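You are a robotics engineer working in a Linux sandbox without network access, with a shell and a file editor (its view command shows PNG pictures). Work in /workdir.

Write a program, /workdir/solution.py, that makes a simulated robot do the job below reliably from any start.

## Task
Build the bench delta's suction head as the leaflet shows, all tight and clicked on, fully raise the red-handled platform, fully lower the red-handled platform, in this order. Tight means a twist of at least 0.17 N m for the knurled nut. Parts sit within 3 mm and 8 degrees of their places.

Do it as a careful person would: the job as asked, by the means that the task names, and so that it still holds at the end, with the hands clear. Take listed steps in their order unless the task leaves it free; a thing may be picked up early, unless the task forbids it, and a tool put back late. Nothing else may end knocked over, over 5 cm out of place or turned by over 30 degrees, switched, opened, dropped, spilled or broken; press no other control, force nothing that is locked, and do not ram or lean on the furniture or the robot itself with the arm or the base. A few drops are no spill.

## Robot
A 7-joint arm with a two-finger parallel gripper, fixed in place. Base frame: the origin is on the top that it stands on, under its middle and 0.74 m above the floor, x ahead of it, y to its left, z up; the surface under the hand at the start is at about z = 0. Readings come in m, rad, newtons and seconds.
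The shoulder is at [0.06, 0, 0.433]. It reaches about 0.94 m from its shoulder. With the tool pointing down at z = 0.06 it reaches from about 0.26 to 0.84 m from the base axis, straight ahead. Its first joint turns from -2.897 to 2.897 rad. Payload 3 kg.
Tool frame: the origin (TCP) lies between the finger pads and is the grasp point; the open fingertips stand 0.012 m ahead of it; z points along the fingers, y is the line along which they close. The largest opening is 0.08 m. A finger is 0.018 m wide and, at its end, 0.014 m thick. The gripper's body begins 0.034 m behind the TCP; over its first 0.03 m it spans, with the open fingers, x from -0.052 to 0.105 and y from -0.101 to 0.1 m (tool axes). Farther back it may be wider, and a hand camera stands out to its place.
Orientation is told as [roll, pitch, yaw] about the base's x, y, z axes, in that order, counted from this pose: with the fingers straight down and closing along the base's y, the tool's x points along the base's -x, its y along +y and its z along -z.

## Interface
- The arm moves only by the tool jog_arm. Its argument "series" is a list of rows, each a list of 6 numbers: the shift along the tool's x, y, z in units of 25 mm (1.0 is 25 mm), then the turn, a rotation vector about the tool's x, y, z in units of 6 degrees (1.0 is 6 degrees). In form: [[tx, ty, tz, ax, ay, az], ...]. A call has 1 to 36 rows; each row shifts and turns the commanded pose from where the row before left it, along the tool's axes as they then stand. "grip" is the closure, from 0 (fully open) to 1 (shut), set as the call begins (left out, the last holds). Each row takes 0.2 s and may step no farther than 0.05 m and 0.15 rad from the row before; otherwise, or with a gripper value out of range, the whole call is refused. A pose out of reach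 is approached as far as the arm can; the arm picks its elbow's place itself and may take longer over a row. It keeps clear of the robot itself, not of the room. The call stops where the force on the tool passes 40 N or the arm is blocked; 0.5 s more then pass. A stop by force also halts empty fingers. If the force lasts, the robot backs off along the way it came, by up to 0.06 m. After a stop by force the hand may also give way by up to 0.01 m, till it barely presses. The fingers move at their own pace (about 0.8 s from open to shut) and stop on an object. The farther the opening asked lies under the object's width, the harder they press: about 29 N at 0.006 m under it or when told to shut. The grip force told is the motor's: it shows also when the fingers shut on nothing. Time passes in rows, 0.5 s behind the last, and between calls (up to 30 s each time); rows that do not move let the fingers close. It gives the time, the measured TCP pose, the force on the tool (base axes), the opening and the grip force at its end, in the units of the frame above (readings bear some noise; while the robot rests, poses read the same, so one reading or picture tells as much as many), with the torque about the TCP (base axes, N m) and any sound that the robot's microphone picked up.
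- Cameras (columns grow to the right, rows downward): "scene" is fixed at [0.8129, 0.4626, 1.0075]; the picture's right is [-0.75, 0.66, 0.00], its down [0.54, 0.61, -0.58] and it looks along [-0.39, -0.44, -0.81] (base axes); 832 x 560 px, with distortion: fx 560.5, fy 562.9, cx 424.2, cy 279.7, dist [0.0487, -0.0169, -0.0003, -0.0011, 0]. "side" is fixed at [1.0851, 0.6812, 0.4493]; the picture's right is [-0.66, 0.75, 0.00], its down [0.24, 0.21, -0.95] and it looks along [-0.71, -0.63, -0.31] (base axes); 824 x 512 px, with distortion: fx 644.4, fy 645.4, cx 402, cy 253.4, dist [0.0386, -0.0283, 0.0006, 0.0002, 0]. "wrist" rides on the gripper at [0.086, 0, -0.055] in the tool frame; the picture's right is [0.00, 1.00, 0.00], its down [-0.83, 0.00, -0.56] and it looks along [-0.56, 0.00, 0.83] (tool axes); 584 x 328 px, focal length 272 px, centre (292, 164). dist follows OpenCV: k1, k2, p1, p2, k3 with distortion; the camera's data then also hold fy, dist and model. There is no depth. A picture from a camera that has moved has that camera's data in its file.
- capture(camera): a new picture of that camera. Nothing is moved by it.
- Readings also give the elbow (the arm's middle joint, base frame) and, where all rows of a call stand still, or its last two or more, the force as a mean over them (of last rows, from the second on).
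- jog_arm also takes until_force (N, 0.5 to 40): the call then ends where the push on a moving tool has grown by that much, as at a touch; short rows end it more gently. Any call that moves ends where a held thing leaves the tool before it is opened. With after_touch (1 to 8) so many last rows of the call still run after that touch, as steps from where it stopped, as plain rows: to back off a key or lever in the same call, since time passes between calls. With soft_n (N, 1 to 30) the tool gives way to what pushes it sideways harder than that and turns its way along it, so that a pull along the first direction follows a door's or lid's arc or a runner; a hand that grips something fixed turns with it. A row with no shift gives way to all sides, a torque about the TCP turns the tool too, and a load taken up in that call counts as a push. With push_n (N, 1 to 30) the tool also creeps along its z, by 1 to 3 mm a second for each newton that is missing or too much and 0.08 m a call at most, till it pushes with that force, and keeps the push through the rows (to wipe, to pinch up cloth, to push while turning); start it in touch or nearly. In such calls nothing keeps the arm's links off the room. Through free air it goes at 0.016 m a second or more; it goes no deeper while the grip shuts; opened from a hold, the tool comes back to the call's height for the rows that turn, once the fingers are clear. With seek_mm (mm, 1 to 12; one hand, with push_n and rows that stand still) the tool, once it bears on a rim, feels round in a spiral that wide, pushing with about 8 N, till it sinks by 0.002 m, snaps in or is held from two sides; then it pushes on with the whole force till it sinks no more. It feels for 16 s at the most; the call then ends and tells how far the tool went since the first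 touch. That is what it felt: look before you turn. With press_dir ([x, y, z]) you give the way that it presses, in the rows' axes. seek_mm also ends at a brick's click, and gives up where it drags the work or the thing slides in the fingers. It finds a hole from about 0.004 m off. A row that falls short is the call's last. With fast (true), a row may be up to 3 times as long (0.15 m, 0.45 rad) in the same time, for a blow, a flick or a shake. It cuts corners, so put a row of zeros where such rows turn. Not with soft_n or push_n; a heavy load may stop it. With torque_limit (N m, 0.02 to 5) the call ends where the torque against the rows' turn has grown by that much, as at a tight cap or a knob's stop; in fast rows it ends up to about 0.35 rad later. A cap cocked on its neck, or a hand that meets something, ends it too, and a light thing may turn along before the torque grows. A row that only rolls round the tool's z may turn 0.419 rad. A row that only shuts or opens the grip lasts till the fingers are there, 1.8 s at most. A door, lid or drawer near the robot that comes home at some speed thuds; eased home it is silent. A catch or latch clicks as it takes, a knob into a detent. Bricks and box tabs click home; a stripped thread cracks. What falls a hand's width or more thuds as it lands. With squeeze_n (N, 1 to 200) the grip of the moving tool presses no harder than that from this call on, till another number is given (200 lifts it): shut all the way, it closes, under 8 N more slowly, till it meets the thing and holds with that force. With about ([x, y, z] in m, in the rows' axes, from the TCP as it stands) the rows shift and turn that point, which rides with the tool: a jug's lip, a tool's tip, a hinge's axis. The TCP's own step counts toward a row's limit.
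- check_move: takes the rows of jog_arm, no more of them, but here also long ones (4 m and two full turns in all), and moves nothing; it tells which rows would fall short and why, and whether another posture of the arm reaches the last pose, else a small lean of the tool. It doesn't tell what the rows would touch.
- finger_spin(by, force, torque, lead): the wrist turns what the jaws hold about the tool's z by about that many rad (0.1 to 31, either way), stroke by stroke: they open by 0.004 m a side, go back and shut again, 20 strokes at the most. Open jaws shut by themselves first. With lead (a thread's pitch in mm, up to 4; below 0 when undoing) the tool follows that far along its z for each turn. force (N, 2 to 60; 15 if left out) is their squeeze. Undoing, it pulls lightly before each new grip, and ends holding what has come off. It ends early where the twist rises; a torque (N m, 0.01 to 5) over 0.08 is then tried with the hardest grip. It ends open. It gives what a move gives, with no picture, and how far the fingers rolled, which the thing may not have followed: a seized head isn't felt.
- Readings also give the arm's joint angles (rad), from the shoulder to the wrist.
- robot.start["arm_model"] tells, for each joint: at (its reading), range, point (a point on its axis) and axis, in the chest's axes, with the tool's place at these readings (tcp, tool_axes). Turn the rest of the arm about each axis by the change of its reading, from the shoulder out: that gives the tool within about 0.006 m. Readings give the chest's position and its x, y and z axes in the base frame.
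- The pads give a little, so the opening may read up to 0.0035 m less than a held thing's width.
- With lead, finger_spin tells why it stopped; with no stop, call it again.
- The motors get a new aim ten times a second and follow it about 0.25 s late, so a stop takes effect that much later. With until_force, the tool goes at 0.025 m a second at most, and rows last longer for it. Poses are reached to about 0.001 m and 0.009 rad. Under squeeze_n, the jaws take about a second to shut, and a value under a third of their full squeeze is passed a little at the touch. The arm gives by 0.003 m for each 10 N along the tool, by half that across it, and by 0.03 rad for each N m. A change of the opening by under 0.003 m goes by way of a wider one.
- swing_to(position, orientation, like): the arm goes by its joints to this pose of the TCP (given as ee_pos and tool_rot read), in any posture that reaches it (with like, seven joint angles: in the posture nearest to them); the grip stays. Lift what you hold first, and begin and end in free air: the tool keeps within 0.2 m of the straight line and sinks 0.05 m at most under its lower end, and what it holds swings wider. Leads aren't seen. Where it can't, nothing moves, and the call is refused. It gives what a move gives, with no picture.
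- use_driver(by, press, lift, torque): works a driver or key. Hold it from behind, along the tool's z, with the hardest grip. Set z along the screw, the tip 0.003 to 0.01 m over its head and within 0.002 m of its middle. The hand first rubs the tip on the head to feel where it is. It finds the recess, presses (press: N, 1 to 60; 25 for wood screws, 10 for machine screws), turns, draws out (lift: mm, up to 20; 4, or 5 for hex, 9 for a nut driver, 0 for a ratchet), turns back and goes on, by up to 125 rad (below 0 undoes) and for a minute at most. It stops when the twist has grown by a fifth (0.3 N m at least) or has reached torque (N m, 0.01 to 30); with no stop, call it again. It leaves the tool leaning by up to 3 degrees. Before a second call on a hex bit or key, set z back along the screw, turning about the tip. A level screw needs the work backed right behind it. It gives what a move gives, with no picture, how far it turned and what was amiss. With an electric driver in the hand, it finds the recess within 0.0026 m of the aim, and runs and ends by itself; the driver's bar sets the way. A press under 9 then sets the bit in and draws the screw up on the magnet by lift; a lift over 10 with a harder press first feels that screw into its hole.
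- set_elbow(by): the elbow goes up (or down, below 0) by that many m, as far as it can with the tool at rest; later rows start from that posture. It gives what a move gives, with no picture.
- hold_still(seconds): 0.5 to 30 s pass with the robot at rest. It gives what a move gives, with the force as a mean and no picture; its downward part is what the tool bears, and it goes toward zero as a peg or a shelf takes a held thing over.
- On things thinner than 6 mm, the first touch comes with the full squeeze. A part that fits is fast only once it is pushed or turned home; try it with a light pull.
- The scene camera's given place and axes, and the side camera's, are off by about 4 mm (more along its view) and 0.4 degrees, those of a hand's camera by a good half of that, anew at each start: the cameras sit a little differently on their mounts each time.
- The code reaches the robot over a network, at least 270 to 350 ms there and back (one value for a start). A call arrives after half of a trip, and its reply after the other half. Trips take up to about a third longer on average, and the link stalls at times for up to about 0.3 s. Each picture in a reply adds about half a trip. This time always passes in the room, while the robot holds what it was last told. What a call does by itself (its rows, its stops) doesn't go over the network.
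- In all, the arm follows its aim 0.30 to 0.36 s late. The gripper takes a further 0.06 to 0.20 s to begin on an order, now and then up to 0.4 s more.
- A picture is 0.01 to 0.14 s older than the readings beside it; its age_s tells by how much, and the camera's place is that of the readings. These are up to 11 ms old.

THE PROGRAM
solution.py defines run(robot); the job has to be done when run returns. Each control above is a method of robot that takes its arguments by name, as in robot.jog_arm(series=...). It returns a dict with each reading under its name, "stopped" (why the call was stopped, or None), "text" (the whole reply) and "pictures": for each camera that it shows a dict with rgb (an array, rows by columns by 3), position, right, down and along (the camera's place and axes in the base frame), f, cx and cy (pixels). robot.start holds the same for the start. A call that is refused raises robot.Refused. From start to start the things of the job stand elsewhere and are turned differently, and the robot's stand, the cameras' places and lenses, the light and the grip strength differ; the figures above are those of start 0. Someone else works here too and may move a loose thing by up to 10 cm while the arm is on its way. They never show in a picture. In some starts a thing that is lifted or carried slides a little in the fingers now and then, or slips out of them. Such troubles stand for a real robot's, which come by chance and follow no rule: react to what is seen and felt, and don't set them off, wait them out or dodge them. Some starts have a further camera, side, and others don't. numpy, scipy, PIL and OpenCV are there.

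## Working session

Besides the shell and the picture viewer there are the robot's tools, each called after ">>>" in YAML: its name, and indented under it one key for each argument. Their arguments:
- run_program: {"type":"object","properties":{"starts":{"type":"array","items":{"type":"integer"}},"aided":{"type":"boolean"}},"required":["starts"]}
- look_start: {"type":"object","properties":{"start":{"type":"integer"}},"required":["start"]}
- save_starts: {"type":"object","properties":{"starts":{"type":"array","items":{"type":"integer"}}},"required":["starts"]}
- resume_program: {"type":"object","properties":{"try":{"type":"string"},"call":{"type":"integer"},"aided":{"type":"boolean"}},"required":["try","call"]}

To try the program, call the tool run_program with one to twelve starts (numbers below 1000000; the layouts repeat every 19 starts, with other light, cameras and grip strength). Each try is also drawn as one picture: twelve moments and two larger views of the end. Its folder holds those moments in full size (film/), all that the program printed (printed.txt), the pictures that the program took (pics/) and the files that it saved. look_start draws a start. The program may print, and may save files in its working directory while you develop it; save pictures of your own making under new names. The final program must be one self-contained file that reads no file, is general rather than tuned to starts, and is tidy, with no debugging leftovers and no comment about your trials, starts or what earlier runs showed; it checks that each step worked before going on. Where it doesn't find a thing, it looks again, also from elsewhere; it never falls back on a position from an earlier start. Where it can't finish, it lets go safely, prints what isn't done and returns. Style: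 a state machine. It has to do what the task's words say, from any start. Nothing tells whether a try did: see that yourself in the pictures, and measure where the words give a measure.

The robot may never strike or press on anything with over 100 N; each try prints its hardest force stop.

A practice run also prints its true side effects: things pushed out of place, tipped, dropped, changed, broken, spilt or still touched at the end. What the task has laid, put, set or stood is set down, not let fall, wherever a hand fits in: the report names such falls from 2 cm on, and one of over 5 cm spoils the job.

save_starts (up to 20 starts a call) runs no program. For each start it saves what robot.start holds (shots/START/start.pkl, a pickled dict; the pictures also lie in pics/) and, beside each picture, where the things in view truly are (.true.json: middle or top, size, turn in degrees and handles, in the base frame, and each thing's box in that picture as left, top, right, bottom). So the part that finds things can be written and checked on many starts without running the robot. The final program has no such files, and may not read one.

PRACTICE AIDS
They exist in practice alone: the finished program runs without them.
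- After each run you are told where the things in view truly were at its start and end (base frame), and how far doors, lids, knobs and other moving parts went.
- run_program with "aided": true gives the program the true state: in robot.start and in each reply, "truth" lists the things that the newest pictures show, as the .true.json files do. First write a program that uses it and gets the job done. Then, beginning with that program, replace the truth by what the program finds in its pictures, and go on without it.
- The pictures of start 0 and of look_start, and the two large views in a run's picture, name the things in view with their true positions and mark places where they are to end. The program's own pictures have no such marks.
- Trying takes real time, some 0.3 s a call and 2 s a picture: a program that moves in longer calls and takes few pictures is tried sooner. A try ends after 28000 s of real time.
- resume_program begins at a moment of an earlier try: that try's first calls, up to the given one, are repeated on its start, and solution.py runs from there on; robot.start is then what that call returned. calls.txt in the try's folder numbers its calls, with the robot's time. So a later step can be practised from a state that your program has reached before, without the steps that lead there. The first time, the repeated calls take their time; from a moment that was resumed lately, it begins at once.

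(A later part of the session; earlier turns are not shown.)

```bash
cd /workdir; ls; ls src dev runs; cat src/a_geometry.py src/b_shapes.py
```

```text
dev
pics
runs
shots
solution.py
src
start0
v
dev:
__pycache__
fit1.py
geo.py
lib.py
mech.py
mont.py
rect.py
t1.py
t2.py
t3.py
viz.py

runs:
002_start5
003_start0
004_start0
006_start0
007_start0
008_start0
009_start0

src:
__pycache__
a_geometry.py
b_shapes.py
c_vision.py
d_kinematics.py
import cv2
import numpy as np
from scipy.spatial.transform import Rotation

# ------------------------------------------------------------------ geometry

UP = np.array([0.0, 0.0, 1.0])
TOOL_DOWN = np.diag([-1.0, 1.0, -1.0])


def vec(*values):
    return np.array(values, float)


def unit(v):
    return v / np.maximum(np.linalg.norm(v, axis=-1, keepdims=True), 1e-12)


def turn(rotvec):
    return cv2.Rodrigues(np.asarray(rotvec, float))[0]


def turn_z(angle):
    return turn(UP * angle)


def rotvec_of(matrix):
    return Rotation.from_matrix(matrix).as_rotvec()


def heading(angle):
    return vec(np.cos(angle), np.sin(angle), 0.0)


def bearing(v):
    return float(np.arctan2(v[1], v[0]))


def wrap(angle, period=2 * np.pi):
    return (angle + period / 2) % period - period / 2


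def flat(v):
    """Horizontal length of one vector or of many."""
    return np.linalg.norm(np.asarray(v)[..., :2], axis=-1)


def angle_between(a, b):
    return float(np.arccos(np.clip(unit(a) @ unit(b), -1, 1)))


def turn_onto(a, b):
    """The shortest rotation that takes direction a to direction b."""
    axis = np.cross(a, b)
    if np.linalg.norm(axis) < 1e-9:
        axis = np.cross(a, vec(0.6, 0.8, 0.0) if abs(a[2]) > 0.5 else UP)
    return turn(unit(axis) * angle_between(a, b))


def tool_axes(yaw, lean=0.0):
    """Fingers down, the camera looking towards yaw; lean swings the fingers that way."""
    return turn_z(yaw) @ turn(vec(0, -lean, 0)) @ TOOL_DOWN


class Pose:
    """A rigid placement: position p and axes R."""

    def __init__(self, p, R=None):
        self.p = np.array(p, float)
        self.R = np.eye(3) if R is None else np.array(R, float)

    def __matmul__(self, other):
        return Pose(self.p + self.R @ other.p, self.R @ other.R)

    def inverse(self):
        return Pose(-self.R.T @ self.p, self.R.T)

    def world(self, points):
        return points @ self.R.T + self.p

    def local(self, points):
        return (points - self.p) @ self.R

    def shifted(self, shift):
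        return Pose(self.p + shift, self.R)

    @property
    def axis(self):
        return self.R[:, 2]

    @property
    def tilt(self):
        return angle_between(self.axis, UP)
from a_geometry import *  #dev

# ------------------------------------------------------- shapes of the kit

STUD_CIRCLE = 0.052
STUD_RADIUS = 0.0038
STUD_LENGTH = 0.058
STUD_ANGLES = np.radians([60, 180, 300])     # counted from the red handle
PLATFORM_HEIGHT = 0.138
PLATFORM_APOTHEM = 0.0605
HOLE_RADIUS = 0.0045
MAT_HEIGHT = 0.008


def ring(radius, z, count, centre=(0.0, 0.0), start=0.0, span=2 * np.pi):
    """Points of a level circle and their tangents."""
    a = start + (np.arange(count) + 0.5) * span / count
    zero = np.zeros(count)
    points = np.column_stack([centre[0] + radius * np.cos(a), centre[1] + radius * np.sin(a), zero + z])
    return points, np.column_stack([-np.sin(a), np.cos(a), zero])


def segment(a, b, count):
    s = (np.arange(count)[:, None] + 0.5) / count
    return a + s * (b - a), np.tile(unit(b - a), (count, 1))


def flanks(radius, low, high, eye, count, centre=(0.0, 0.0)):
    """The two outline edges of an upright cylinder as seen from eye."""
    middle = vec(*centre, 0.0)
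    spread = np.arccos(min(1.0, radius / max(flat(eye - middle), 1e-6)))
    feet = [middle + radius * heading(bearing(eye - middle) + side * spread) for side in (-1, 1)]
    return [segment(foot + UP * low, foot + UP * high, count) for foot in feet]


def joined(pieces):
    return tuple(np.concatenate(column) for column in zip(*pieces))


class Lathe:
    """A turned part. Its frame lies at half height, with z towards the end that goes on top."""

    def __init__(self, profile, rims, bores):
        profile = np.array(profile) / 1000
        self.height = profile[-1, 1]
        self.radii, self.levels = profile[:, 0], profile[:, 1] - self.height / 2
        self.radius = self.radii.max()
        self.rims = [(r / 1000, z / 1000 - self.height / 2) for r, z in rims + bores]

    def outline(self, eye):
        pieces = [ring(r, z, int(8 + 2400 * r)) for r, z in self.rims]
        for i in np.flatnonzero((np.diff(self.radii) == 0) & (np.diff(self.levels) > 0.003)):
            low, high = self.levels[i:i + 2]
            pieces += flanks(self.radii[i], low, high, eye, int(500 * (high - low)) + 1)
        points, tangents = joined(pieces)
        steps = vec(0.0006, 0.0015, 0.003, 0.005, 0.008, 0.012, 0.017, 0.023)[:, None, None]
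        sight = points + steps * unit(eye - points)
        wall = np.interp(sight[..., 2], self.levels, self.radii, left=0, right=0)
        seen = ~(flat(sight) < wall - 0.0001).any(axis=0)
        return points[seen], tangents[seen]

    def hull(self):
        return np.concatenate([ring(r, z, 16)[0] for r, z in zip(self.radii, self.levels)])

    def rest_height(self, tilt):
        """Height of the middle over a level surface that the part touches."""
        return float(np.max(self.radii * np.sin(tilt) - self.levels * np.cos(tilt)))


def tube(radius, height, bore):
    ends = [(radius, 0), (radius, height)]
    return Lathe(ends, ends, [(bore, 0), (bore, height)])


class Star:
    """A three-armed plate. Its frame lies at half height, with x along one arm."""

    ARM_HALF_WIDTH = 0.010
    EYE_RADIUS = 0.0118

    def __init__(self, height):
        self.height = height
        self.radius = STUD_CIRCLE + self.EYE_RADIUS
        w, neck = self.ARM_HALF_WIDTH, np.arcsin(self.ARM_HALF_WIDTH / self.EYE_RADIUS)
        root, end = 0.0165, STUD_CIRCLE - self.EYE_RADIUS * np.cos(neck)
        arm = joined([segment(vec(root, -w, 0), vec(end, -w, 0), 9),
                      ring(self.EYE_RADIUS, 0, 18, (STUD_CIRCLE, 0), neck - np.pi, 2 * (np.pi - neck)),
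                      segment(vec(end, w, 0), vec(root, w, 0), 9),
                      segment(vec(root, w, 0), turn_z(2 * np.pi / 3) @ vec(root, -w, 0), 5)])
        thirds = [turn_z(k * 2 * np.pi / 3) for k in range(3)]
        self.edge = joined([(arm[0] @ R.T, arm[1] @ R.T) for R in thirds])
        self.holes = np.array([R @ vec(STUD_CIRCLE, 0, 0) for R in thirds] + [np.zeros(3)])

    def outline(self, eye):
        points, tangents = self.edge
        facing = np.sum(np.cross(tangents, UP) * unit(eye - points), axis=1) > 0.1
        near = np.sign(eye[2]) * self.height / 2
        return joined([(points + UP * near, tangents), (points[facing] - UP * near, tangents[facing])]
                      + [ring(HOLE_RADIUS, near, 12, hole[:2]) for hole in self.holes])

    def hull(self):
        return np.concatenate([self.edge[0] + UP * side * self.height / 2 for side in (-1, 1)])

    def rest_height(self, tilt):
        return self.height / 2 + 0.6 * self.radius * np.sin(tilt)


class Platform:
    """The delta's platform. Its frame lies in the middle of its top, with x towards the handle."""

    studs = np.array([STUD_CIRCLE * heading(a) for a in STUD_ANGLES] + [np.zeros(3)])

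    def __init__(self):
        self.covered = np.zeros(4)      # how far up each stud is hidden by parts

    def outline(self, eye):
        pieces = []
        for k in range(6):
            middle = PLATFORM_APOTHEM * heading(np.radians(30 + 60 * k))
            along = 0.026 * heading(np.radians(120 + 60 * k))
            pieces.append(segment(middle - along, middle + along, 18))
        for stud, covered in zip(self.studs, self.covered):
            low, high = covered + 0.003, STUD_LENGTH - 0.003
            if high > low:
                pieces += flanks(STUD_RADIUS, low, high, eye, int(250 * (high - low)) + 2, stud[:2])
                away = bearing(stud - eye)
                pieces.append(ring(STUD_RADIUS - 0.001, STUD_LENGTH, 5, stud[:2], away - 1, 2))
        return joined(pieces)


SHAPES = {
    "gasket": Star(0.005),
    "manifold": Star(0.012),
    "ejector": tube(13.4, 14, 4.5),
    "filter": tube(8.8, 14, 4.5),
    "nut": tube(11.7, 13, 4.2),
    "muffler": Lathe([(8, 0), (8, 21), (7, 22)], [(8, 0), (8, 21)], [(4.2, 0)]),
    "cup": Lathe([(7.5, 0), (7.5, 9), (12.5, 13), (11, 16), (13.5, 20), (11.5, 23), (14.8, 28.4)],
                 [(7.5, 0), (12.5, 13), (13.5, 20), (14.8, 28.4)], []),
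}
```

```bash
cd /workdir; cat src/c_vision.py src/d_kinematics.py
```

```text
from b_shapes import *  #dev

# -------------------------------------------------------------------- vision

CAMERA_IN_TOOL = vec(0.086, 0.0, -0.055)
CAMERA_LOOK = vec(-0.562, 0.0, 0.827)


def box_corners(x, y, z):
    return np.array([[a, b, c] for a in x for b in y for c in z], float)


def finger_corners(gap, side):
    """Corners of a fingertip and of the shank behind it, in the tool frame."""
    g = gap / 2
    tip = box_corners((-0.0095, 0.0095), (g - 0.0005, g + 0.0145), (-0.013, 0.0125))
    shank = np.vstack([box_corners((-0.010, 0.010), (g + 0.004, g + 0.018), (-0.010,)),
                       box_corners((-0.012, 0.012), (g + 0.008, g + 0.030), (-0.036,))])
    return tip * vec(1, side, 1), shank * vec(1, side, 1)


class View:
    """One picture with its camera. Wrist pictures share one mount correction (shift, turn, zoom)."""

    def __init__(self, picture, mount=None, tool=None, gap=0.0):
        self.rgb = np.asarray(picture["rgb"], np.float32)
        self.size = np.array(self.rgb.shape[1::-1])
        u, _, v = np.linalg.svd(np.column_stack([picture[k] for k in ("right", "down", "along")]))
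        self.given = Pose(picture["position"], u @ v)
        self.focal = vec(picture["f"], picture.get("fy") or picture["f"])
        self.centre = vec(picture["cx"], picture["cy"]) - 0.5
        dist = picture.get("dist")
        self.dist = np.zeros(5) if dist is None else np.array(dist, float)
        self.mount = np.zeros(7) if mount is None else mount
        self.tool = tool
        self.clear = np.zeros(self.rgb.shape[:2], np.uint8)
        self.clear[3:-3, 3:-3] = 1
        if tool is not None:
            for side in (-1, 1):
                for corners in finger_corners(gap, side):
                    self.hide(tool.world(corners))
        self.fields = {}

    def camera(self, mount=None):
        mount = self.mount if mount is None else mount
        return self.given @ Pose(mount[:3], turn(mount[3:6]))

    @property
    def eye(self):
        return self.camera().p

    def project(self, points, mount=None):
        mount = self.mount if mount is None else mount
        q = self.camera(mount).local(points)
        xy = np.clip(q[..., :2] / np.maximum(q[..., 2:], 1e-4), -50, 50)
        if self.dist.any():
            k1, k2, p1, p2, k3 = self.dist
            x, y = xy[..., 0], xy[..., 1]
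            r2 = np.minimum(x * x + y * y, 1.6)
            radial = 1 + r2 * (k1 + r2 * (k2 + r2 * k3))
            xy = np.stack([x * radial + 2 * p1 * x * y + p2 * (r2 + 2 * x * x),
                           y * radial + 2 * p2 * x * y + p1 * (r2 + 2 * y * y)], axis=-1)
        return xy * self.focal * (1 + mount[6]) + self.centre

    def on_level(self, pixels, z):
        """Where the rays through these pixels meet the height z."""
        xy = (np.asarray(pixels, float) - self.centre) / (self.focal * (1 + self.mount[6]))
        xy = cv2.undistortPoints(xy.reshape(-1, 1, 2), np.eye(3), self.dist).reshape(xy.shape)
        camera = self.camera()
        rays = np.concatenate([xy, np.ones_like(xy[..., :1])], axis=-1) @ camera.R.T
        return camera.p + rays * (z - camera.p[2]) / np.minimum(rays[..., 2:], -1e-3)

    def scale(self, point):
        """Pixels for each metre at this point."""
        return self.focal[0] / max(self.camera().local(point)[2], 0.02)

    def hide(self, points):
        hull = cv2.convexHull(np.round(self.project(points)).astype(np.int32))
        cv2.fillConvexPoly(self.clear, hull, 0)
        cv2.polylines(self.clear, [hull], True, 0, 2)

    def pick(self, image, pixels):
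        index = np.clip(np.round(pixels).astype(int), 0, self.size - 1)
        return image[index[..., 1], index[..., 0]]

    def shows(self, pixels):
        return self.pick(self.clear, pixels) > 0

    def colours(self, pixels):
        grid = pixels.reshape(-1, pixels.shape[-2], 2).astype(np.float32)
        values = cv2.remap(self.rgb, grid, None, cv2.INTER_LINEAR, borderMode=cv2.BORDER_REPLICATE)
        return values.reshape(pixels.shape[:-1] + (3,))

    def field(self, blur):
        """Edge directions as doubled-angle vectors, about unit length on a clear edge."""
        if not self.fields:
            tone = np.log(cv2.GaussianBlur(self.rgb, (0, 0), 0.7) + 25)
            gx = cv2.Scharr(tone, cv2.CV_32F, 1, 0) / 32
            gy = cv2.Scharr(tone, cv2.CV_32F, 0, 1) / 32
            xx, yy, xy = (gx * gx).mean(axis=2), (gy * gy).mean(axis=2), (gx * gy).mean(axis=2)
            self.fields[0] = (np.dstack([xx - yy, 2 * xy]) / (xx + yy + 0.025 ** 2)[..., None]
                              * self.clear[..., None])
        if blur not in self.fields:
            self.fields[blur] = cv2.GaussianBlur(self.fields[0], (0, 0), blur)
        return self.fields[blur]

    def trace(self, shape, pose):
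        """The shape's visible edges: points in its own frame, their pixels and the normals there."""
        points, tangents = shape.outline(pose.local(self.eye))
        pixels = self.project(pose.world(points))
        along = unit(self.project(pose.world(points + 1e-4 * tangents)) - pixels)
        return points, pixels, along[:, ::-1] * vec(-1, 1)

    def agreement(self, pixels, normals, blur=0):
        """How well the picture's edges run along these points, from -1 to 1 for each."""
        doubled = np.stack([normals[..., 0] ** 2 - normals[..., 1] ** 2,
                            2 * normals[..., 0] * normals[..., 1]], axis=-1)
        return np.sum(self.pick(self.field(blur), pixels) * doubled, axis=-1)

    def edges_near(self, pixels, normals, window):
        """Offsets along the normals to the best edge within the window, and a weight for each."""
        s = np.arange(-window - 1.5, window + 1.51, 0.25)
        line = pixels[:, None] + s[:, None] * normals[:, None]
        aside = (normals[:, ::-1] * vec(-1, 1))[:, None]
        profile = (self.colours(line - aside) + self.colours(line) + self.colours(line + aside)) / 3
        slope = np.linalg.norm(profile[:, 6:] - profile[:, :-6], axis=2)
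        s = s[3:-3]
        peak = np.zeros_like(slope, bool)
        peak[:, 1:-1] = (slope[:, 1:-1] >= slope[:, :-2]) & (slope[:, 1:-1] >= slope[:, 2:])
        level = profile.mean(axis=(1, 2))[:, None] + 25
        merit = peak * np.sqrt(slope / level) * np.exp(-0.5 * (s / window) ** 2)
        best = merit.argmax(axis=1)
        height = slope[np.arange(len(best)), best][:, None]
        crest = np.clip(slope - 0.65 * height, 0, None) * (np.abs(s - s[best][:, None]) < 1.3)
        offsets = (crest * s).sum(axis=1) / (crest.sum(axis=1) + 1e-9)
        contrast = (height / level)[:, 0] * (merit.max(axis=1) > 0)
        found = pixels + offsets[:, None] * normals
        weights = (contrast ** 2 / (contrast ** 2 + 0.1 ** 2) * self.shows(pixels) * self.shows(found)
                   * (self.agreement(found, normals) > 0))
        return offsets, weights


def support(shape, pose, views):
    """The share of the shape's edges that the pictures bear out, and the share that is in view."""
    hits, shown = [], []
    for view in views:
        _, pixels, normals = view.trace(shape, pose)
        offsets, weights = view.edges_near(pixels, normals, 1.5)
        found = pixels + offsets[:, None] * normals
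        hits.append(np.clip(view.agreement(found, normals) * 1.5, 0, 1) * np.exp(-(offsets / 1.2) ** 2)
                    * (weights > 0))
        shown.append(view.shows(pixels))
    hits, shown = np.concatenate(hits), np.concatenate(shown)
    return hits.sum() / max(shown.sum(), 0.4 * len(shown)), shown.mean()


def fit(shape, start, views, spread, windows, axes=np.eye(3), mount_spread=None):
    """Moves a pose till the shape's edges lie on those of the pictures.

    spread tells how far it may be off in shift and turn along axes. With mount_spread the
    wrist camera's mount correction is fitted as well, in place.
    """
    mount = views[0].mount
    spread = np.concatenate([spread, np.zeros(7) if mount_spread is None else mount_spread])
    free = np.flatnonzero(spread > 0)
    x = np.concatenate([np.zeros(6), mount])

    def placed(x):
        return Pose(start.p + axes @ x[:3], turn(axes @ x[3:6]) @ start.R)

    for window in windows:
        traces = []
        for view in views:
            points, pixels, normals = view.trace(shape, placed(x))
            offsets, weights = view.edges_near(pixels, normals, window)
            traces.append((points, pixels + offsets[:, None] * normals, normals, weights))
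        weights = np.concatenate([trace[3] for trace in traces])

        def misses(x):
            pose, trial = placed(x), None if mount_spread is None else x[6:]
            return np.concatenate([np.sum((view.project(pose.world(points), trial) - found) * normals, axis=1)
                                   for view, (points, found, normals, _) in zip(views, traces)])

        miss = misses(x)
        slopes = np.column_stack([(misses(x + 1e-3 * spread * (np.arange(13) == i)) - miss) / 1e-3
                                  for i in free])
        now, step = x[free] / spread[free], np.zeros(len(free))
        for softness in (0.6, 0.4, 0.25, 0.25):
            w = weights / (1 + ((miss + slopes @ step) / (softness * window)) ** 2)
            step = -np.linalg.solve(slopes.T @ (slopes * w[:, None]) + np.eye(len(free)),
                                    slopes.T @ (w * miss) + now)
        x[free] += step * spread[free]
        if mount_spread is not None:
            mount[:] = x[6:]
    return placed(x)


def slide(shape, pose, view, reach, blur=1.0):
    """The best level shift of the pose within reach, as (score, pose)."""
    _, pixels, normals = view.trace(shape, pose)
    scale = view.scale(pose.p)
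    stride = max(1.0, 1.5 * blur)
    s = np.arange(-np.ceil(reach * scale / stride), np.ceil(reach * scale / stride) + 1) * stride
    shifts = np.stack(np.meshgrid(s, s), axis=-1).reshape(-1, 1, 2)
    scores = view.agreement(pixels + shifts, normals, blur).mean(axis=1)
    best = scores.argmax()
    return scores[best], Pose(view.on_level(view.project(pose.p) + shifts[best, 0], pose.p[2]), pose.R)
from c_vision import *  #dev

# ---------------------------------------------------------------- kinematics


class Kinematics:
    """The arm's joints as robot.start describes them. All methods work on many postures at once."""

    MARGIN = vec(0.15, 0.12, 0.15, 0.06, 0.15, 0.12, 0.12)

    def __init__(self, start):
        model = start["arm_model"]
        chest = Pose(start["chest position"], np.array(start["chest axes"]).T)
        self.at = np.array(model["at"])
        self.low, self.high = np.array(model["range"]).T
        self.points = chest.world(np.array(model["point"]))
        self.axes = unit(np.array(model["axis"]) @ chest.R.T)
        self.skews = np.cross(np.eye(3), self.axes[:, None])
        self.tool = chest @ Pose(model["tcp"], np.array(model["tool_axes"]).T)
        self.shoulder = self.points[0]

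    def chain(self, q):
        """Tool positions, tool axes, and a point and the axis of every joint."""
        n = len(q)
        R, p = np.tile(np.eye(3), (n, 1, 1)), np.zeros((n, 3))
        points, axes = np.empty((n, 7, 3)), np.empty((n, 7, 3))
        for i, K in enumerate(self.skews):
            a = (q[:, i] - self.at[i])[:, None, None]
            points[:, i], axes[:, i] = R @ self.points[i] + p, R @ self.axes[i]
            R = R @ (np.eye(3) + np.sin(a) * K + (1 - np.cos(a)) * (K @ K))
            p = points[:, i] - R @ self.points[i]
        return R @ self.tool.p + p, R @ self.tool.R, points, axes

    def pose(self, q):
        p, R, _, _ = self.chain(np.array([q]))
        return Pose(p[0], R[0])

    def solve(self, goals, seeds, upright=True, slack=1.0, spin_room=0.0):
        """Joint angles for the goals, and which of them were reached.

        With upright the elbow is drawn towards the plane over the hand; without, the arm
        moves as little as it can, as it does when jogged.
        """
        goal_p, goal_R = np.array([g.p for g in goals]), np.array([g.R for g in goals])
        room = self.MARGIN * slack + spin_room * (np.arange(7) == 6)
        low, high = self.low + room, self.high - room
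        q = np.array(seeds, float)
        rounds = 36 if upright else 10
        for round_ in range(rounds + 1):
            p, R, points, axes = self.chain(q)
            twist = Rotation.from_matrix(goal_R @ R.transpose(0, 2, 1)).as_rotvec()
            miss = np.hstack([goal_p - p, 0.25 * twist])
            over = np.clip(q, low, high) - q
            if round_ == rounds:
                break
            J = np.concatenate([np.cross(axes, p[:, None] - points), 0.25 * axes], axis=2)
            pull = vec(0, 0, 1, 0, 1, 0, 0) * 2e-5 * (upright and round_ < rounds - 6)
            wall = 0.3 * (over != 0)
            damping = 1e-4 + 0.02 * np.linalg.norm(miss, axis=1, keepdims=True)
            H = J @ J.transpose(0, 2, 1) + (pull + wall + damping)[:, :, None] * np.eye(7)
            step = np.linalg.solve(H, J @ miss[..., None] + (wall * over - pull * q)[..., None])[..., 0]
            q += step / np.maximum(1.0, np.abs(step).max(axis=1, keepdims=True) / 0.35)
        return q, (np.linalg.norm(miss, axis=1) < 5e-4) & (np.abs(over).max(axis=1) < 0.02)

    def postures(self, goals, spin_room=0.0):
        """Ways to reach the goals with the elbow up: the goal's index and the joint angles of each."""
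        index, seeds = [], []
        for i, goal in enumerate(goals):
            offset = goal.p - 0.2 * goal.axis - self.shoulder
            azimuth, reach = bearing(offset), flat(offset)
            roll = wrap(azimuth - bearing(np.cross(goal.R[:, 1], UP)) + 0.785) - 0.785
            seeds.append([azimuth, 2.2 * reach - 0.7, 0, 3.6 - 2.8 * reach, 0, 0.6, roll])
            index.append(i)
            if reach < 0.42:
                for side in (-1, 1):
                    seeds.append([azimuth - 1.1 * side, -0.7, 1.3 * side, 2.85, 1.1 * side, 0.8, roll - 0.7 * side])
                    index.append(i)
        q, reached = self.solve([goals[i] for i in index], seeds, spin_room=spin_room)
        return np.array(index)[reached], q[reached]
```

```bash
cd /workdir; cat dev/mech.py dev/viz.py; cat solution.py
```

```text
import sys,time,pickle; sys.path.insert(0,'/workdir/dev')
from viz import *
np.set_printoptions(precision=4,suppress=True,linewidth=160)
D=np.radians
SKIP=('text','truth','arm_model','chest axes','chest position','pictures','elbow','joint angles',"joints allow a turn about the tool's z of",'taken','stops so far')
def rows(a,b,step=0.045,tn=0.14):
    rv=rotvec_of(a.R.T@b.R); n=max(1,int(np.ceil(max(np.linalg.norm(b.p-a.p)/step,np.linalg.norm(rv)/tn))))
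    out=[];R=a.R
    for i in range(n):
        out.append([float(v) for v in list(R.T@(b.p-a.p)/n/0.025)+list(rv/n/D(6))]); R=R@turn(rv/n)
    return out
class M:
    def __init__(s,robot,mount=(-0.0014,0.0001,0.0055,-0.0061,0.0006,0.0016,0)):
        s.robot=robot; s.r=robot.start; s.cmd=pose_of(s.r); s.n=0; s.k=1; s.mount=np.array(mount,float); s.log=[]; s.truth=s.r.get('truth'); s.cit=None
    @property
    def pose(s): return pose_of(s.r)
    def call(s,name,show=True,**k):
        t=time.time(); r=getattr(s.robot,name)(**k); s.n+=1
        if 'ee_pos' in r: s.r=r
        if r.get('truth'): s.truth=r['truth']
        if show or r.get('stopped'):
            print(s.n,name,{a:b for a,b in k.items() if a!='series'},'rt%.0f'%(time.time()-t),' '.join(f'{a}={str(b)[:260]}' for a,b in r.items() if a not in SKIP and b is not None and not a.startswith('stopped in')).replace('wrist_force','F').replace('finger_',''),flush=True)
        return r
    def go(s,p,R=None,step=0.045,tn=0.14,tail=0,show=False,**k):
        g=Pose(p,s.cmd.R if R is None else R); se=rows(s.cmd,g,step,tn)+[[0]*6]*tail
        if len(se)>36:
            s.call('jog_arm',show,series=se[:-36],**k); se=se[-36:]
        r=s.call('jog_arm',show or bool(set(k)-{'grip'}),series=se,**k)
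        if r['stopped'] or set(k)&{'soft_n','push_n'}: s.sync()
        else:
            s.cmd=g
            if np.linalg.norm(r['wrist_force'])<2:
                s.k+=1; m=s.pose; s.cmd=Pose(g.p+(m.p-g.p)/s.k,turn(rotvec_of(m.R@g.R.T)/s.k)@g.R)
        return r
    def sync(s): s.cmd=s.pose; s.k=1
    def rel(s,d,**k): return s.go(s.cmd.p+d,**k)
    def grip(s,gap,show=True,**k): return s.call('jog_arm',show,series=[[0]*6],grip=float(np.clip(1-gap/0.08,0,1)),**k)
    def cap(s,tag='',c='wrist'):
        x=s.call('capture',False,camera=c); P=x['pictures'][c]
        s.log.append(dict(P,cam=c,tag=tag,truth=x.get('truth'),reading={k:v for k,v in s.r.items() if k not in('truth','pictures')}))
        cv2.imwrite(f'c{len(s.log)-1:03d}_{tag}.png',P['rgb'][...,::-1]); pickle.dump(s.log,open('log.pkl','wb'))
        if c!='wrist': return View(P)
        if s.cit is None: s.cit=Pose([0.0863,-0.0003,-0.0542],TOOL_DOWN@np.array([[0.0018,1,-0.001],[0.8262,-0.001,0.5635],[0.5635,-0.0018,-0.8262]]).T)
        return View(P,s.mount,View(P).given@s.cit.inverse(),s.r['finger_gap'])
    def tr(s,name,near=None):
        s.call('check_move',False,series=[[0]*6])
        T=[t for t in s.truth if name in t['name']]
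        if near is not None: T=[min(T,key=lambda t:np.linalg.norm(np.array(t['centre'])-near))]
        for t in T: print('    TRUTH',{k:v for k,v in t.items() if k not in('size','box','moves','axis')})
        return T
    def show(s,v,items,name): cv2.imwrite(name+'.png',draw(v,items,2))
PLAT=Pose([0.35955,-0.08568,0.1372],turn_z(-0.001))
def pick(b,kind,name,near,yaw=0,dx=0,low=0.0015,gap=0.045):
    sh=SHAPES[kind]; t=b.tr(name,np.array(near))[0]; S=Pose(t['centre']); R=tool_axes(yaw)
    b.go(vec(*b.cmd.p[:2],max(b.cmd.p[2],0.25)))
    b.go(vec(*S.p[:2],0.24),R,grip=1-gap/0.08); b.go(S.p+UP*0.07,R)
    t=b.tr(name,np.array(near))[0]
    if flat(S.p-t['centre'])>0.003: S=Pose(t['centre']); b.go(S.p+UP*0.07,R)
    S.p[2]=t['foot_top_z'][0]+sh.height/2-0.0008
    v=b.cap(kind); _,S=slide(sh,S,v,0.006); S=fit(sh,S,[v],[0.003,0.003,0,0,0,0],(3,2,1.5))
    b.go(S.p+UP*(0.012+low-sh.height/2)-R[:,0]*dx,R,step=0.015); print('pre',(b.pose.inverse()@S).p*1000); b.grip(0,False); print('gap',b.r['finger_gap'],b.r['grip_force'],b.r['wrist_force'])
    H=b.pose.inverse()@S; H.p[:2]=0; H.R=TOOL_DOWN.T
    b.rel(UP*0.03,step=0.01); b.go(vec(*b.cmd.p[:2],0.24))
    return H
def inhand(b,kind,H):
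    sh=SHAPES[kind]; v=b.cap('held_'+kind); Q=fit(sh,v.tool@H,[v],[0.002,0.001,0.001,0.0,0.03,0],(5,4,3,2,1.5),axes=v.tool.R); H=v.tool.inverse()@Q
    print('in hand',H.p*1000,'axis',H.axis,np.round(support(sh,Q,[v]),2)); cv2.imwrite(f'o{len(b.log):03d}.png',draw(v,[(sh,Q)],3,(400,360))); return H
def put(b,kind,H,i,yaw,seat,release=True):
    sh=SHAPES[kind]; top=PLAT.world(Platform.studs[i])+UP*STUD_LENGTH; R=tool_axes(yaw)
    at=lambda z: top+UP*(z+sh.height/2)-R@H.p
    b.go(at(0.02),R); H=inhand(b,kind,H); b.go(at(0.004),R,step=0.005); print('err',(b.pose.p-at(0.004))*1000)
    r=b.go(at(seat-STUD_LENGTH-0.002),R,step=0.002,until_force=5); print('bottom rel top',(b.pose.p-at(0))*1000)
    if release: b.grip(2*sh.radius+0.012,False); b.go(at(0.03),R,step=0.02); b.tr(kind,top)
    return at
import sys; sys.path.insert(0,'/workdir/src')
from c_vision import *
def draw(view,items,z=3,crop=None,gamma=0.8):
    im=np.clip(view.rgb[...,::-1],0,255); im=(255*(im/255)**gamma).astype(np.uint8)
    im=cv2.resize(im,None,fx=z,fy=z,interpolation=cv2.INTER_CUBIC); allp=[]
    for sh,pose in items:
        _,px,_=view.trace(sh,pose); allp.append(px)
        for p,s in zip(px,view.shows(px)):
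            if abs(p).max()<5000: cv2.circle(im,tuple(int(round(v)) for v in (p+0.5)*z-0.5),1,(0,255,0) if s else (0,0,255),-1)
    if crop:
        a=np.concatenate(allp); c=(a.min(0)+a.max(0))/2*z; im=cv2.getRectSubPix(im,crop,(float(c[0]),float(c[1])))
    return im
def sheet(ims,out='/workdir/v/a.png',cols=4):
    h=max(i.shape[0] for i in ims); w=max(i.shape[1] for i in ims)
    ims=[np.pad(i,((0,h-i.shape[0]),(0,w-i.shape[1]),(0,0))) for i in ims]
    while len(ims)%cols: ims.append(ims[0]*0)
    cv2.imwrite(out,np.vstack([np.hstack(ims[i:i+cols]) for i in range(0,len(ims),cols)]))
def label(im,t,y=14): cv2.putText(im,t,(3,y),0,0.45,(0,255,255),1); return im
def pose_of(r): return Pose(r['ee_pos'],Rotation.from_euler('xyz',r['tool_rot']).as_matrix()@TOOL_DOWN)
def logview(L,mount): return View(L,mount,pose_of(L['reading']),L['reading']['finger_gap'])
def fmt(p): return f"{np.round(p.p*1000,2)} rv {np.round(np.degrees(rotvec_of(p.R)),2)}"
import sys; sys.path.insert(0,'/workdir/dev')
from mech import *
def run(robot):
    b=M(robot)
    H=pick(b,'ejector','ejector',(0.19,0.319,0),D(90),0.002); put(b,'ejector',H,3,D(0),0.017)
    for i,(p,dx) in enumerate([((0.284,0.16,0),0.0015),((0.338,0.284,0),-0.0015),((0.273,0.264,0),0)]):
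        H=pick(b,'filter','filter',p,D([90,90,60][i]),dx,gap=0.035); put(b,'filter',H,i,D([60,0,-60][i]),0.017)
    H=pick(b,'nut','nut',(0.544,0.333,0),0,0.0015); at=put(b,'nut',H,3,0,0.05,False)
    b.cap('nut_on'); b.tr('nut',PLAT.p)
    b.call('hold_still',seconds=0.5)
```

View /workdir/start0/pics/000_scene.png

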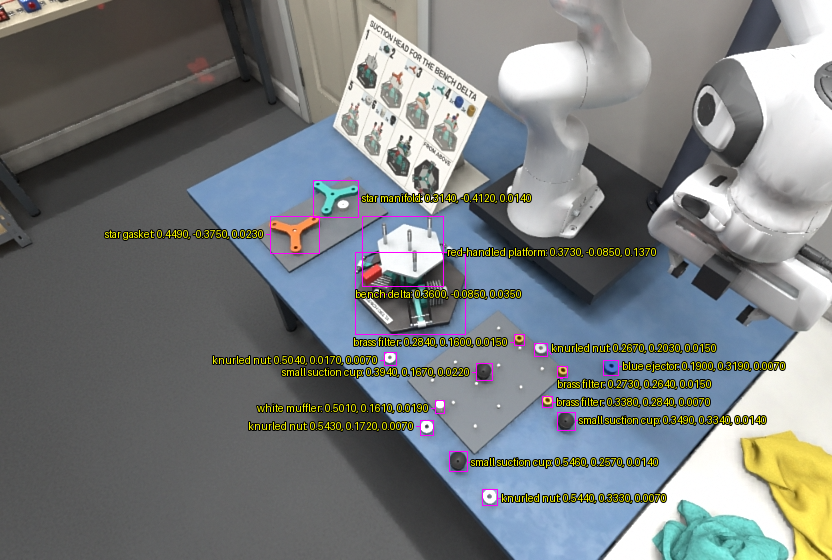

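```bash
cd /workdir; python - <<'E'
import pickle,numpy as np
s=pickle.load(open('shots/0/start.pkl','rb'))
for k,v in s.items():
    if k not in('pictures',): print(k,':',str(v)[:1500])
E
head -c 5000 v/all.txt
```

```text
stopped : None
text : time_s: 0.0
ee_pos: [0.2779, 0.3968, 0.4356]
tool_rot: [0.0, 0.0, 0.0]
wrist_force: [-0.3, -0.4, 0.1]
torque: [0.0, -0.05, -0.01]
finger_gap: 0.08
grip_force: 0.0
joint angles: [1.023, -0.286, 0.044, 2.37, 0.014, 1.058, 1.058]
elbow: [0.0495, -0.0042, 0.7601]
chest position: [0.0, 0.0001, 0.4329]
chest axes: [[1.0, -0.0002, 0.0], [0.0002, 1.0, 0.0], [0.0, 0.0, 1.0]]
time_s : 0.0
ee_pos : [0.2779, 0.3968, 0.4356]
tool_rot : [0.0, 0.0, 0.0]
wrist_force : [-0.3, -0.4, 0.1]
torque : [0.0, -0.05, -0.01]
finger_gap : 0.08
grip_force : 0.0
joint angles : [1.023, -0.286, 0.044, 2.37, 0.014, 1.058, 1.058]
elbow : [0.0495, -0.0042, 0.7601]
chest position : [0.0, 0.0001, 0.4329]
chest axes : [[1.0, -0.0002, 0.0], [0.0002, 1.0, 0.0], [0.0, 0.0, 1.0]]
arm_model : {'at': [1.02276, -0.28641, 0.04294, 2.37068, 0.01396, 1.05732, 1.05732], 'range': [[-2.86234, 2.86234], [-1.72788, 1.72788], [-2.86234, 2.86234], [0.10472, 3.03687], [-2.86234, 2.86234], [-0.57596, 3.12414], [-3.64774, 2.07694]], 'point': [[0.06, 0.0, 0.0], [0.06, 0.0, 0.0], [0.0135, -0.0762, 0.3032], [0.0516, -0.0069, 0.3264], [0.2349, 0.3203, 0.2097], [0.2349, 0.3203, 0.2097], [0.2781, 0.3969, 0.1027]], 'axis': [[0.0, 0.0, 1.0], [-0.8535, 0.521, 0.0], [-0.1472, -0.2412, 0.9592], [-0.8743, 0.4853, -0.0122], [0.428, 0.7586, -0.4913], [-0.871, 0.4914, 0.0001], [-0.0001, 0.0, -1.0]], 'slides': [False, False, False, False, False, False, False], 'tcp': [0.2781, 0.3969, 0.0027], 'tool_axes': [[-1.0, 0.0002, 0.0001], [0.0002, 1.0, 0.0], [-0.0001, 0.0, -1.0]]}
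0 [0.2779, 0.3968, 0.4356] [0.0, 0.0, 0.0] {'scene': ((560, 832, 3), [0.81, 0.46, 1.01], 560.5), 'wrist': ((328, 584, 3), [0.19, 0.4, 0.49], 271.8), 'side': ((512, 824, 3), [1.09, 0.68, 0.45], 644.4)}
1 [0.4226, -0.2924, 0.3469] [0.0, 0.0, 0.0] {'scene': ((560, 832, 3), [0.75, 0.55, 0.91], 581.5), 'wrist': ((328, 584, 3), [0.34, -0.29, 0.4], 271.8), 'side': ((512, 824, 3), [1.05, 0.66, 0.38], 689.6)}
2 [0.4369, -0.1531, 0.4216] [0.0, 0.0, 0.0] {'scene': ((560, 832, 3), [1.1, 0.58, 1.07], 752.5), 'wrist': ((328, 584, 3), [0.35, -0.15, 0.48], 271.8), 'side': ((512, 824, 3), [0.99, 0.58, 0.43], 689.6)}
3 [0.4205, -0.0036, 0.4002] [0.0, 0.0, 0.0] {'scene': ((560, 832, 3), [0.98, 0.41, 0.8], 681.8), 'wrist': ((328, 584, 3), [0.34, -0.0, 0.45], 271.8), 'side': ((512, 824, 3), [1.07, -0.9, 0.57], 689.6)}
4 [0.4703, 0.3037, 0.3465] [0.0, 0.0, 0.0] {'scene': ((560, 832, 3), [0.65, -0.69, 0.96], 692.8), 'wrist': ((328, 584, 3), [0.38, 0.3, 0.4], 271.8), 'side': ((512, 824, 3), [1.2, -0.59, 0.58], 689.6)}
5 [0.4687, 0.0312, 0.3501] [0.0, 0.0, 0.0] {'scene': ((560, 832, 3), [0.52, 1.0, 0.71], 700.8), 'wrist': ((328, 584, 3), [0.38, 0.03, 0.4], 271.8), 'side': ((512, 824, 3), [1.6, -0.4, 0.74], 689.6)}
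6 [-0.021, 0.4228, 0.4063] [0.0, 0.0, 0.0] {'scene': ((560, 832, 3), [-0.11, 0.88, 0.94], 671.0), 'wrist': ((328, 584, 3), [-0.11, 0.42, 0.46], 271.8), 'side': ((512, 824, 3), [-0.66, 1.17, 0.55], 689.6)}
7 [0.4537, 0.1835, 0.3661] [0.0, 0.0, 0.0] {'scene': ((560, 832, 3), [0.1, 1.41, 0.9], 752.5), 'wrist': ((328, 584, 3), [0.37, 0.18, 0.42], 271.8), 'side': ((512, 824, 3), [1.29, -0.07, 0.38], 689.6)}
8 [0.3461, 0.3261, 0.3642] [0.0, 0.0, 0.002] {'scene': ((560, 832, 3), [1.14, -0.02, 0.93], 646.2), 'wrist': ((328, 584, 3), [0.26, 0.33, 0.42], 271.8), 'side': ((512, 824, 3), [0.11, 0.97, 0.57], 572.5)}
9 [0.36, -0.3253, 0.4324] [0.0, 0.0, 0.0] {'scene': ((560, 832, 3), [0.74, 0.38, 0.99], 594.1), 'wrist': ((328, 584, 3), [0.27, -0.32, 0.49], 271.8), 'side': ((512, 824, 3), [0.99, 0.59, 0.48], 675.1)}
10 [0.465, -0.1378, 0.3592] [0.0, 0.0, 0.0] {'scene': ((560, 832, 3), [0.73, -0.81, 1.02], 729.1), 'wrist': ((328, 584, 3), [0.38, -0.14, 0.41], 271.8), 'side': ((512, 824, 3), [1.14, 0.92, 0.48], 689.6)}
11 [0.3932, 0.2842, 0.3607] [0.0, 0.0, 0.0] {'scene': ((560, 832, 3), [0.4, 0.92, 0.76], 675.4), 'wrist': ((328, 584, 3), [0.31, 0.28, 0.41], 271.8), 'side': ((512, 824, 3), [1.6, -0.12, 0.55], 663.0)}
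12 [0.3495, -0.366, 0.3444] [0.0, 0.0, 0.0] {'scene': ((560, 832, 3), [0.36, -1.26, 1.2], 752.5), 'wrist': ((328, 584, 3), [0.26, -0.37, 0.4], 271.8), 'side': ((512, 824, 3), [0.53, -1.27, 0.49], 633.5)}
13 [0.4176, -0.2472, 0.3571] [0.0, 0.0, 0.0] {'scene': ((560, 832, 3), [-0.15, -1.24, 0.7], 669.0), 'wrist': ((328, 584, 3), [0.33, -0.25, 0.41], 271.8), 'side': ((512, 824, 3), [1.41, -0.38, 0.67], 689.6)}
14 [0.2253, 0.4167, 0.3669] [0.0, 0.0, 0.0] {'scene': ((560, 832, 3), [1.14, 0.69, 0.89], 726.3), 'wrist': ((328, 584, 3), [0.14, 0.42, 0.42], 271.8), 'side': ((512, 824, 3), [-0.27, 1.08, 0.53], 689.6)}
15 [0.3602, -0.2345, 0.4217] [0.0, 0.0, 0.0] {'scene': ((560, 832, 3), [0.92, 0.52, 0.72], 654.1), 'wrist': ((328, 584, 3), [0.27, -0.23, 0.48], 271.8), 'side': ((512, 824, 3), [1.1, -0.86, 0.43], 689.6)}
16 [0.1737, 0.3664, 0.3775] [0.0, 0.0, 0.0] {'scene': ((560, 832, 3), [0.26, 1.25, 0.94], 752.5), 'wrist': ((328, 584, 3), [0.09, 0.37, 0.43], 271.8), 'side': ((512, 824, 3), [1.42, -0.32, 0.4], 689.6)}
17 [0.4184, -0.2452, 0.4089] [0.0, 0.0, 0.0] {'scene': ((560, 832, 3), [0.07, -1.19, 0.93], 732.8), 'wrist': ((328, 584, 3), [0.33, -0.25, 0.46], 271.8), 'side': ((512, 824, 3), [1.12, -0.41, 0.36], 689.6)}
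18 [0.4192, -0.1724, 0.3671] [0.0, 0.0, 0.0] {'scene': ((560, 832, 3), [0.89, -0.85, 0.78], 727.5), 'wrist': ((328, 584, 3), [0.33, -0.17, 0.42], 271.8), 'side': ((512, 824, 3), [0.77, 0.72, 0.56], 642.9)}
0
    bench delta [0.36, -0.085, 0.035] [0.242, 0.211, 0.069] 90.0 0   
    star gasket [0.449, -0.375, 0.023] [0.113, 0.102, 0.005] 89.0 0   
    star manifold [0.314, -0.412, 0.014] [0.113, 0.102, 0.012] 68.0 0   
    brass filter [0.284, 0.16, 0.015] [0.018, 0.018, 0.014] 33.0 0   
    brass filter [0.338, 0.284, 0.007] [0.018, 0.018, 0.014] -101.0 0   
    brass filter [0.273, 0.264, 0.015] [0.018, 0.018, 0.014] -37.0 0   
    blue ejector [0.19, 0.319, 0.007] [0.027, 0.027, 0.014] -118.0 0   
    knurled nut [0.504, 0.017, 0.007] [0.024, 0.024, 0.013] -147.0 0   
    knurled nut [0.544, 0.333, 0.007] [0.024, 0.024, 0.013] -57.0 0   
    knurled nut [0.267, 0.203, 0.015] [0.024, 0.024, 0.013] 126.0 0   
    knurled nut [0.543, 0.172, 0.007] [0.024, 0.024, 0.013] -101.0 0   
    small suction cup [0.546, 0.257, 0.014] [0.03, 0.029, 0.028] 3.0 0   
    small suction cup [0.394, 0.167, 0.022] [0.03, 0.029, 0.028] 32.0 0   
    small suction cup [0.349, 0.334, 0.014] [0.03, 0.029, 0.028] -5.0 0   
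    white muffler [0.501, 0.161, 0.019] [0.016, 0.016, 0.022] 149.0 0   
    red-handled platform [0.373, -0.085, 0.137] N
```

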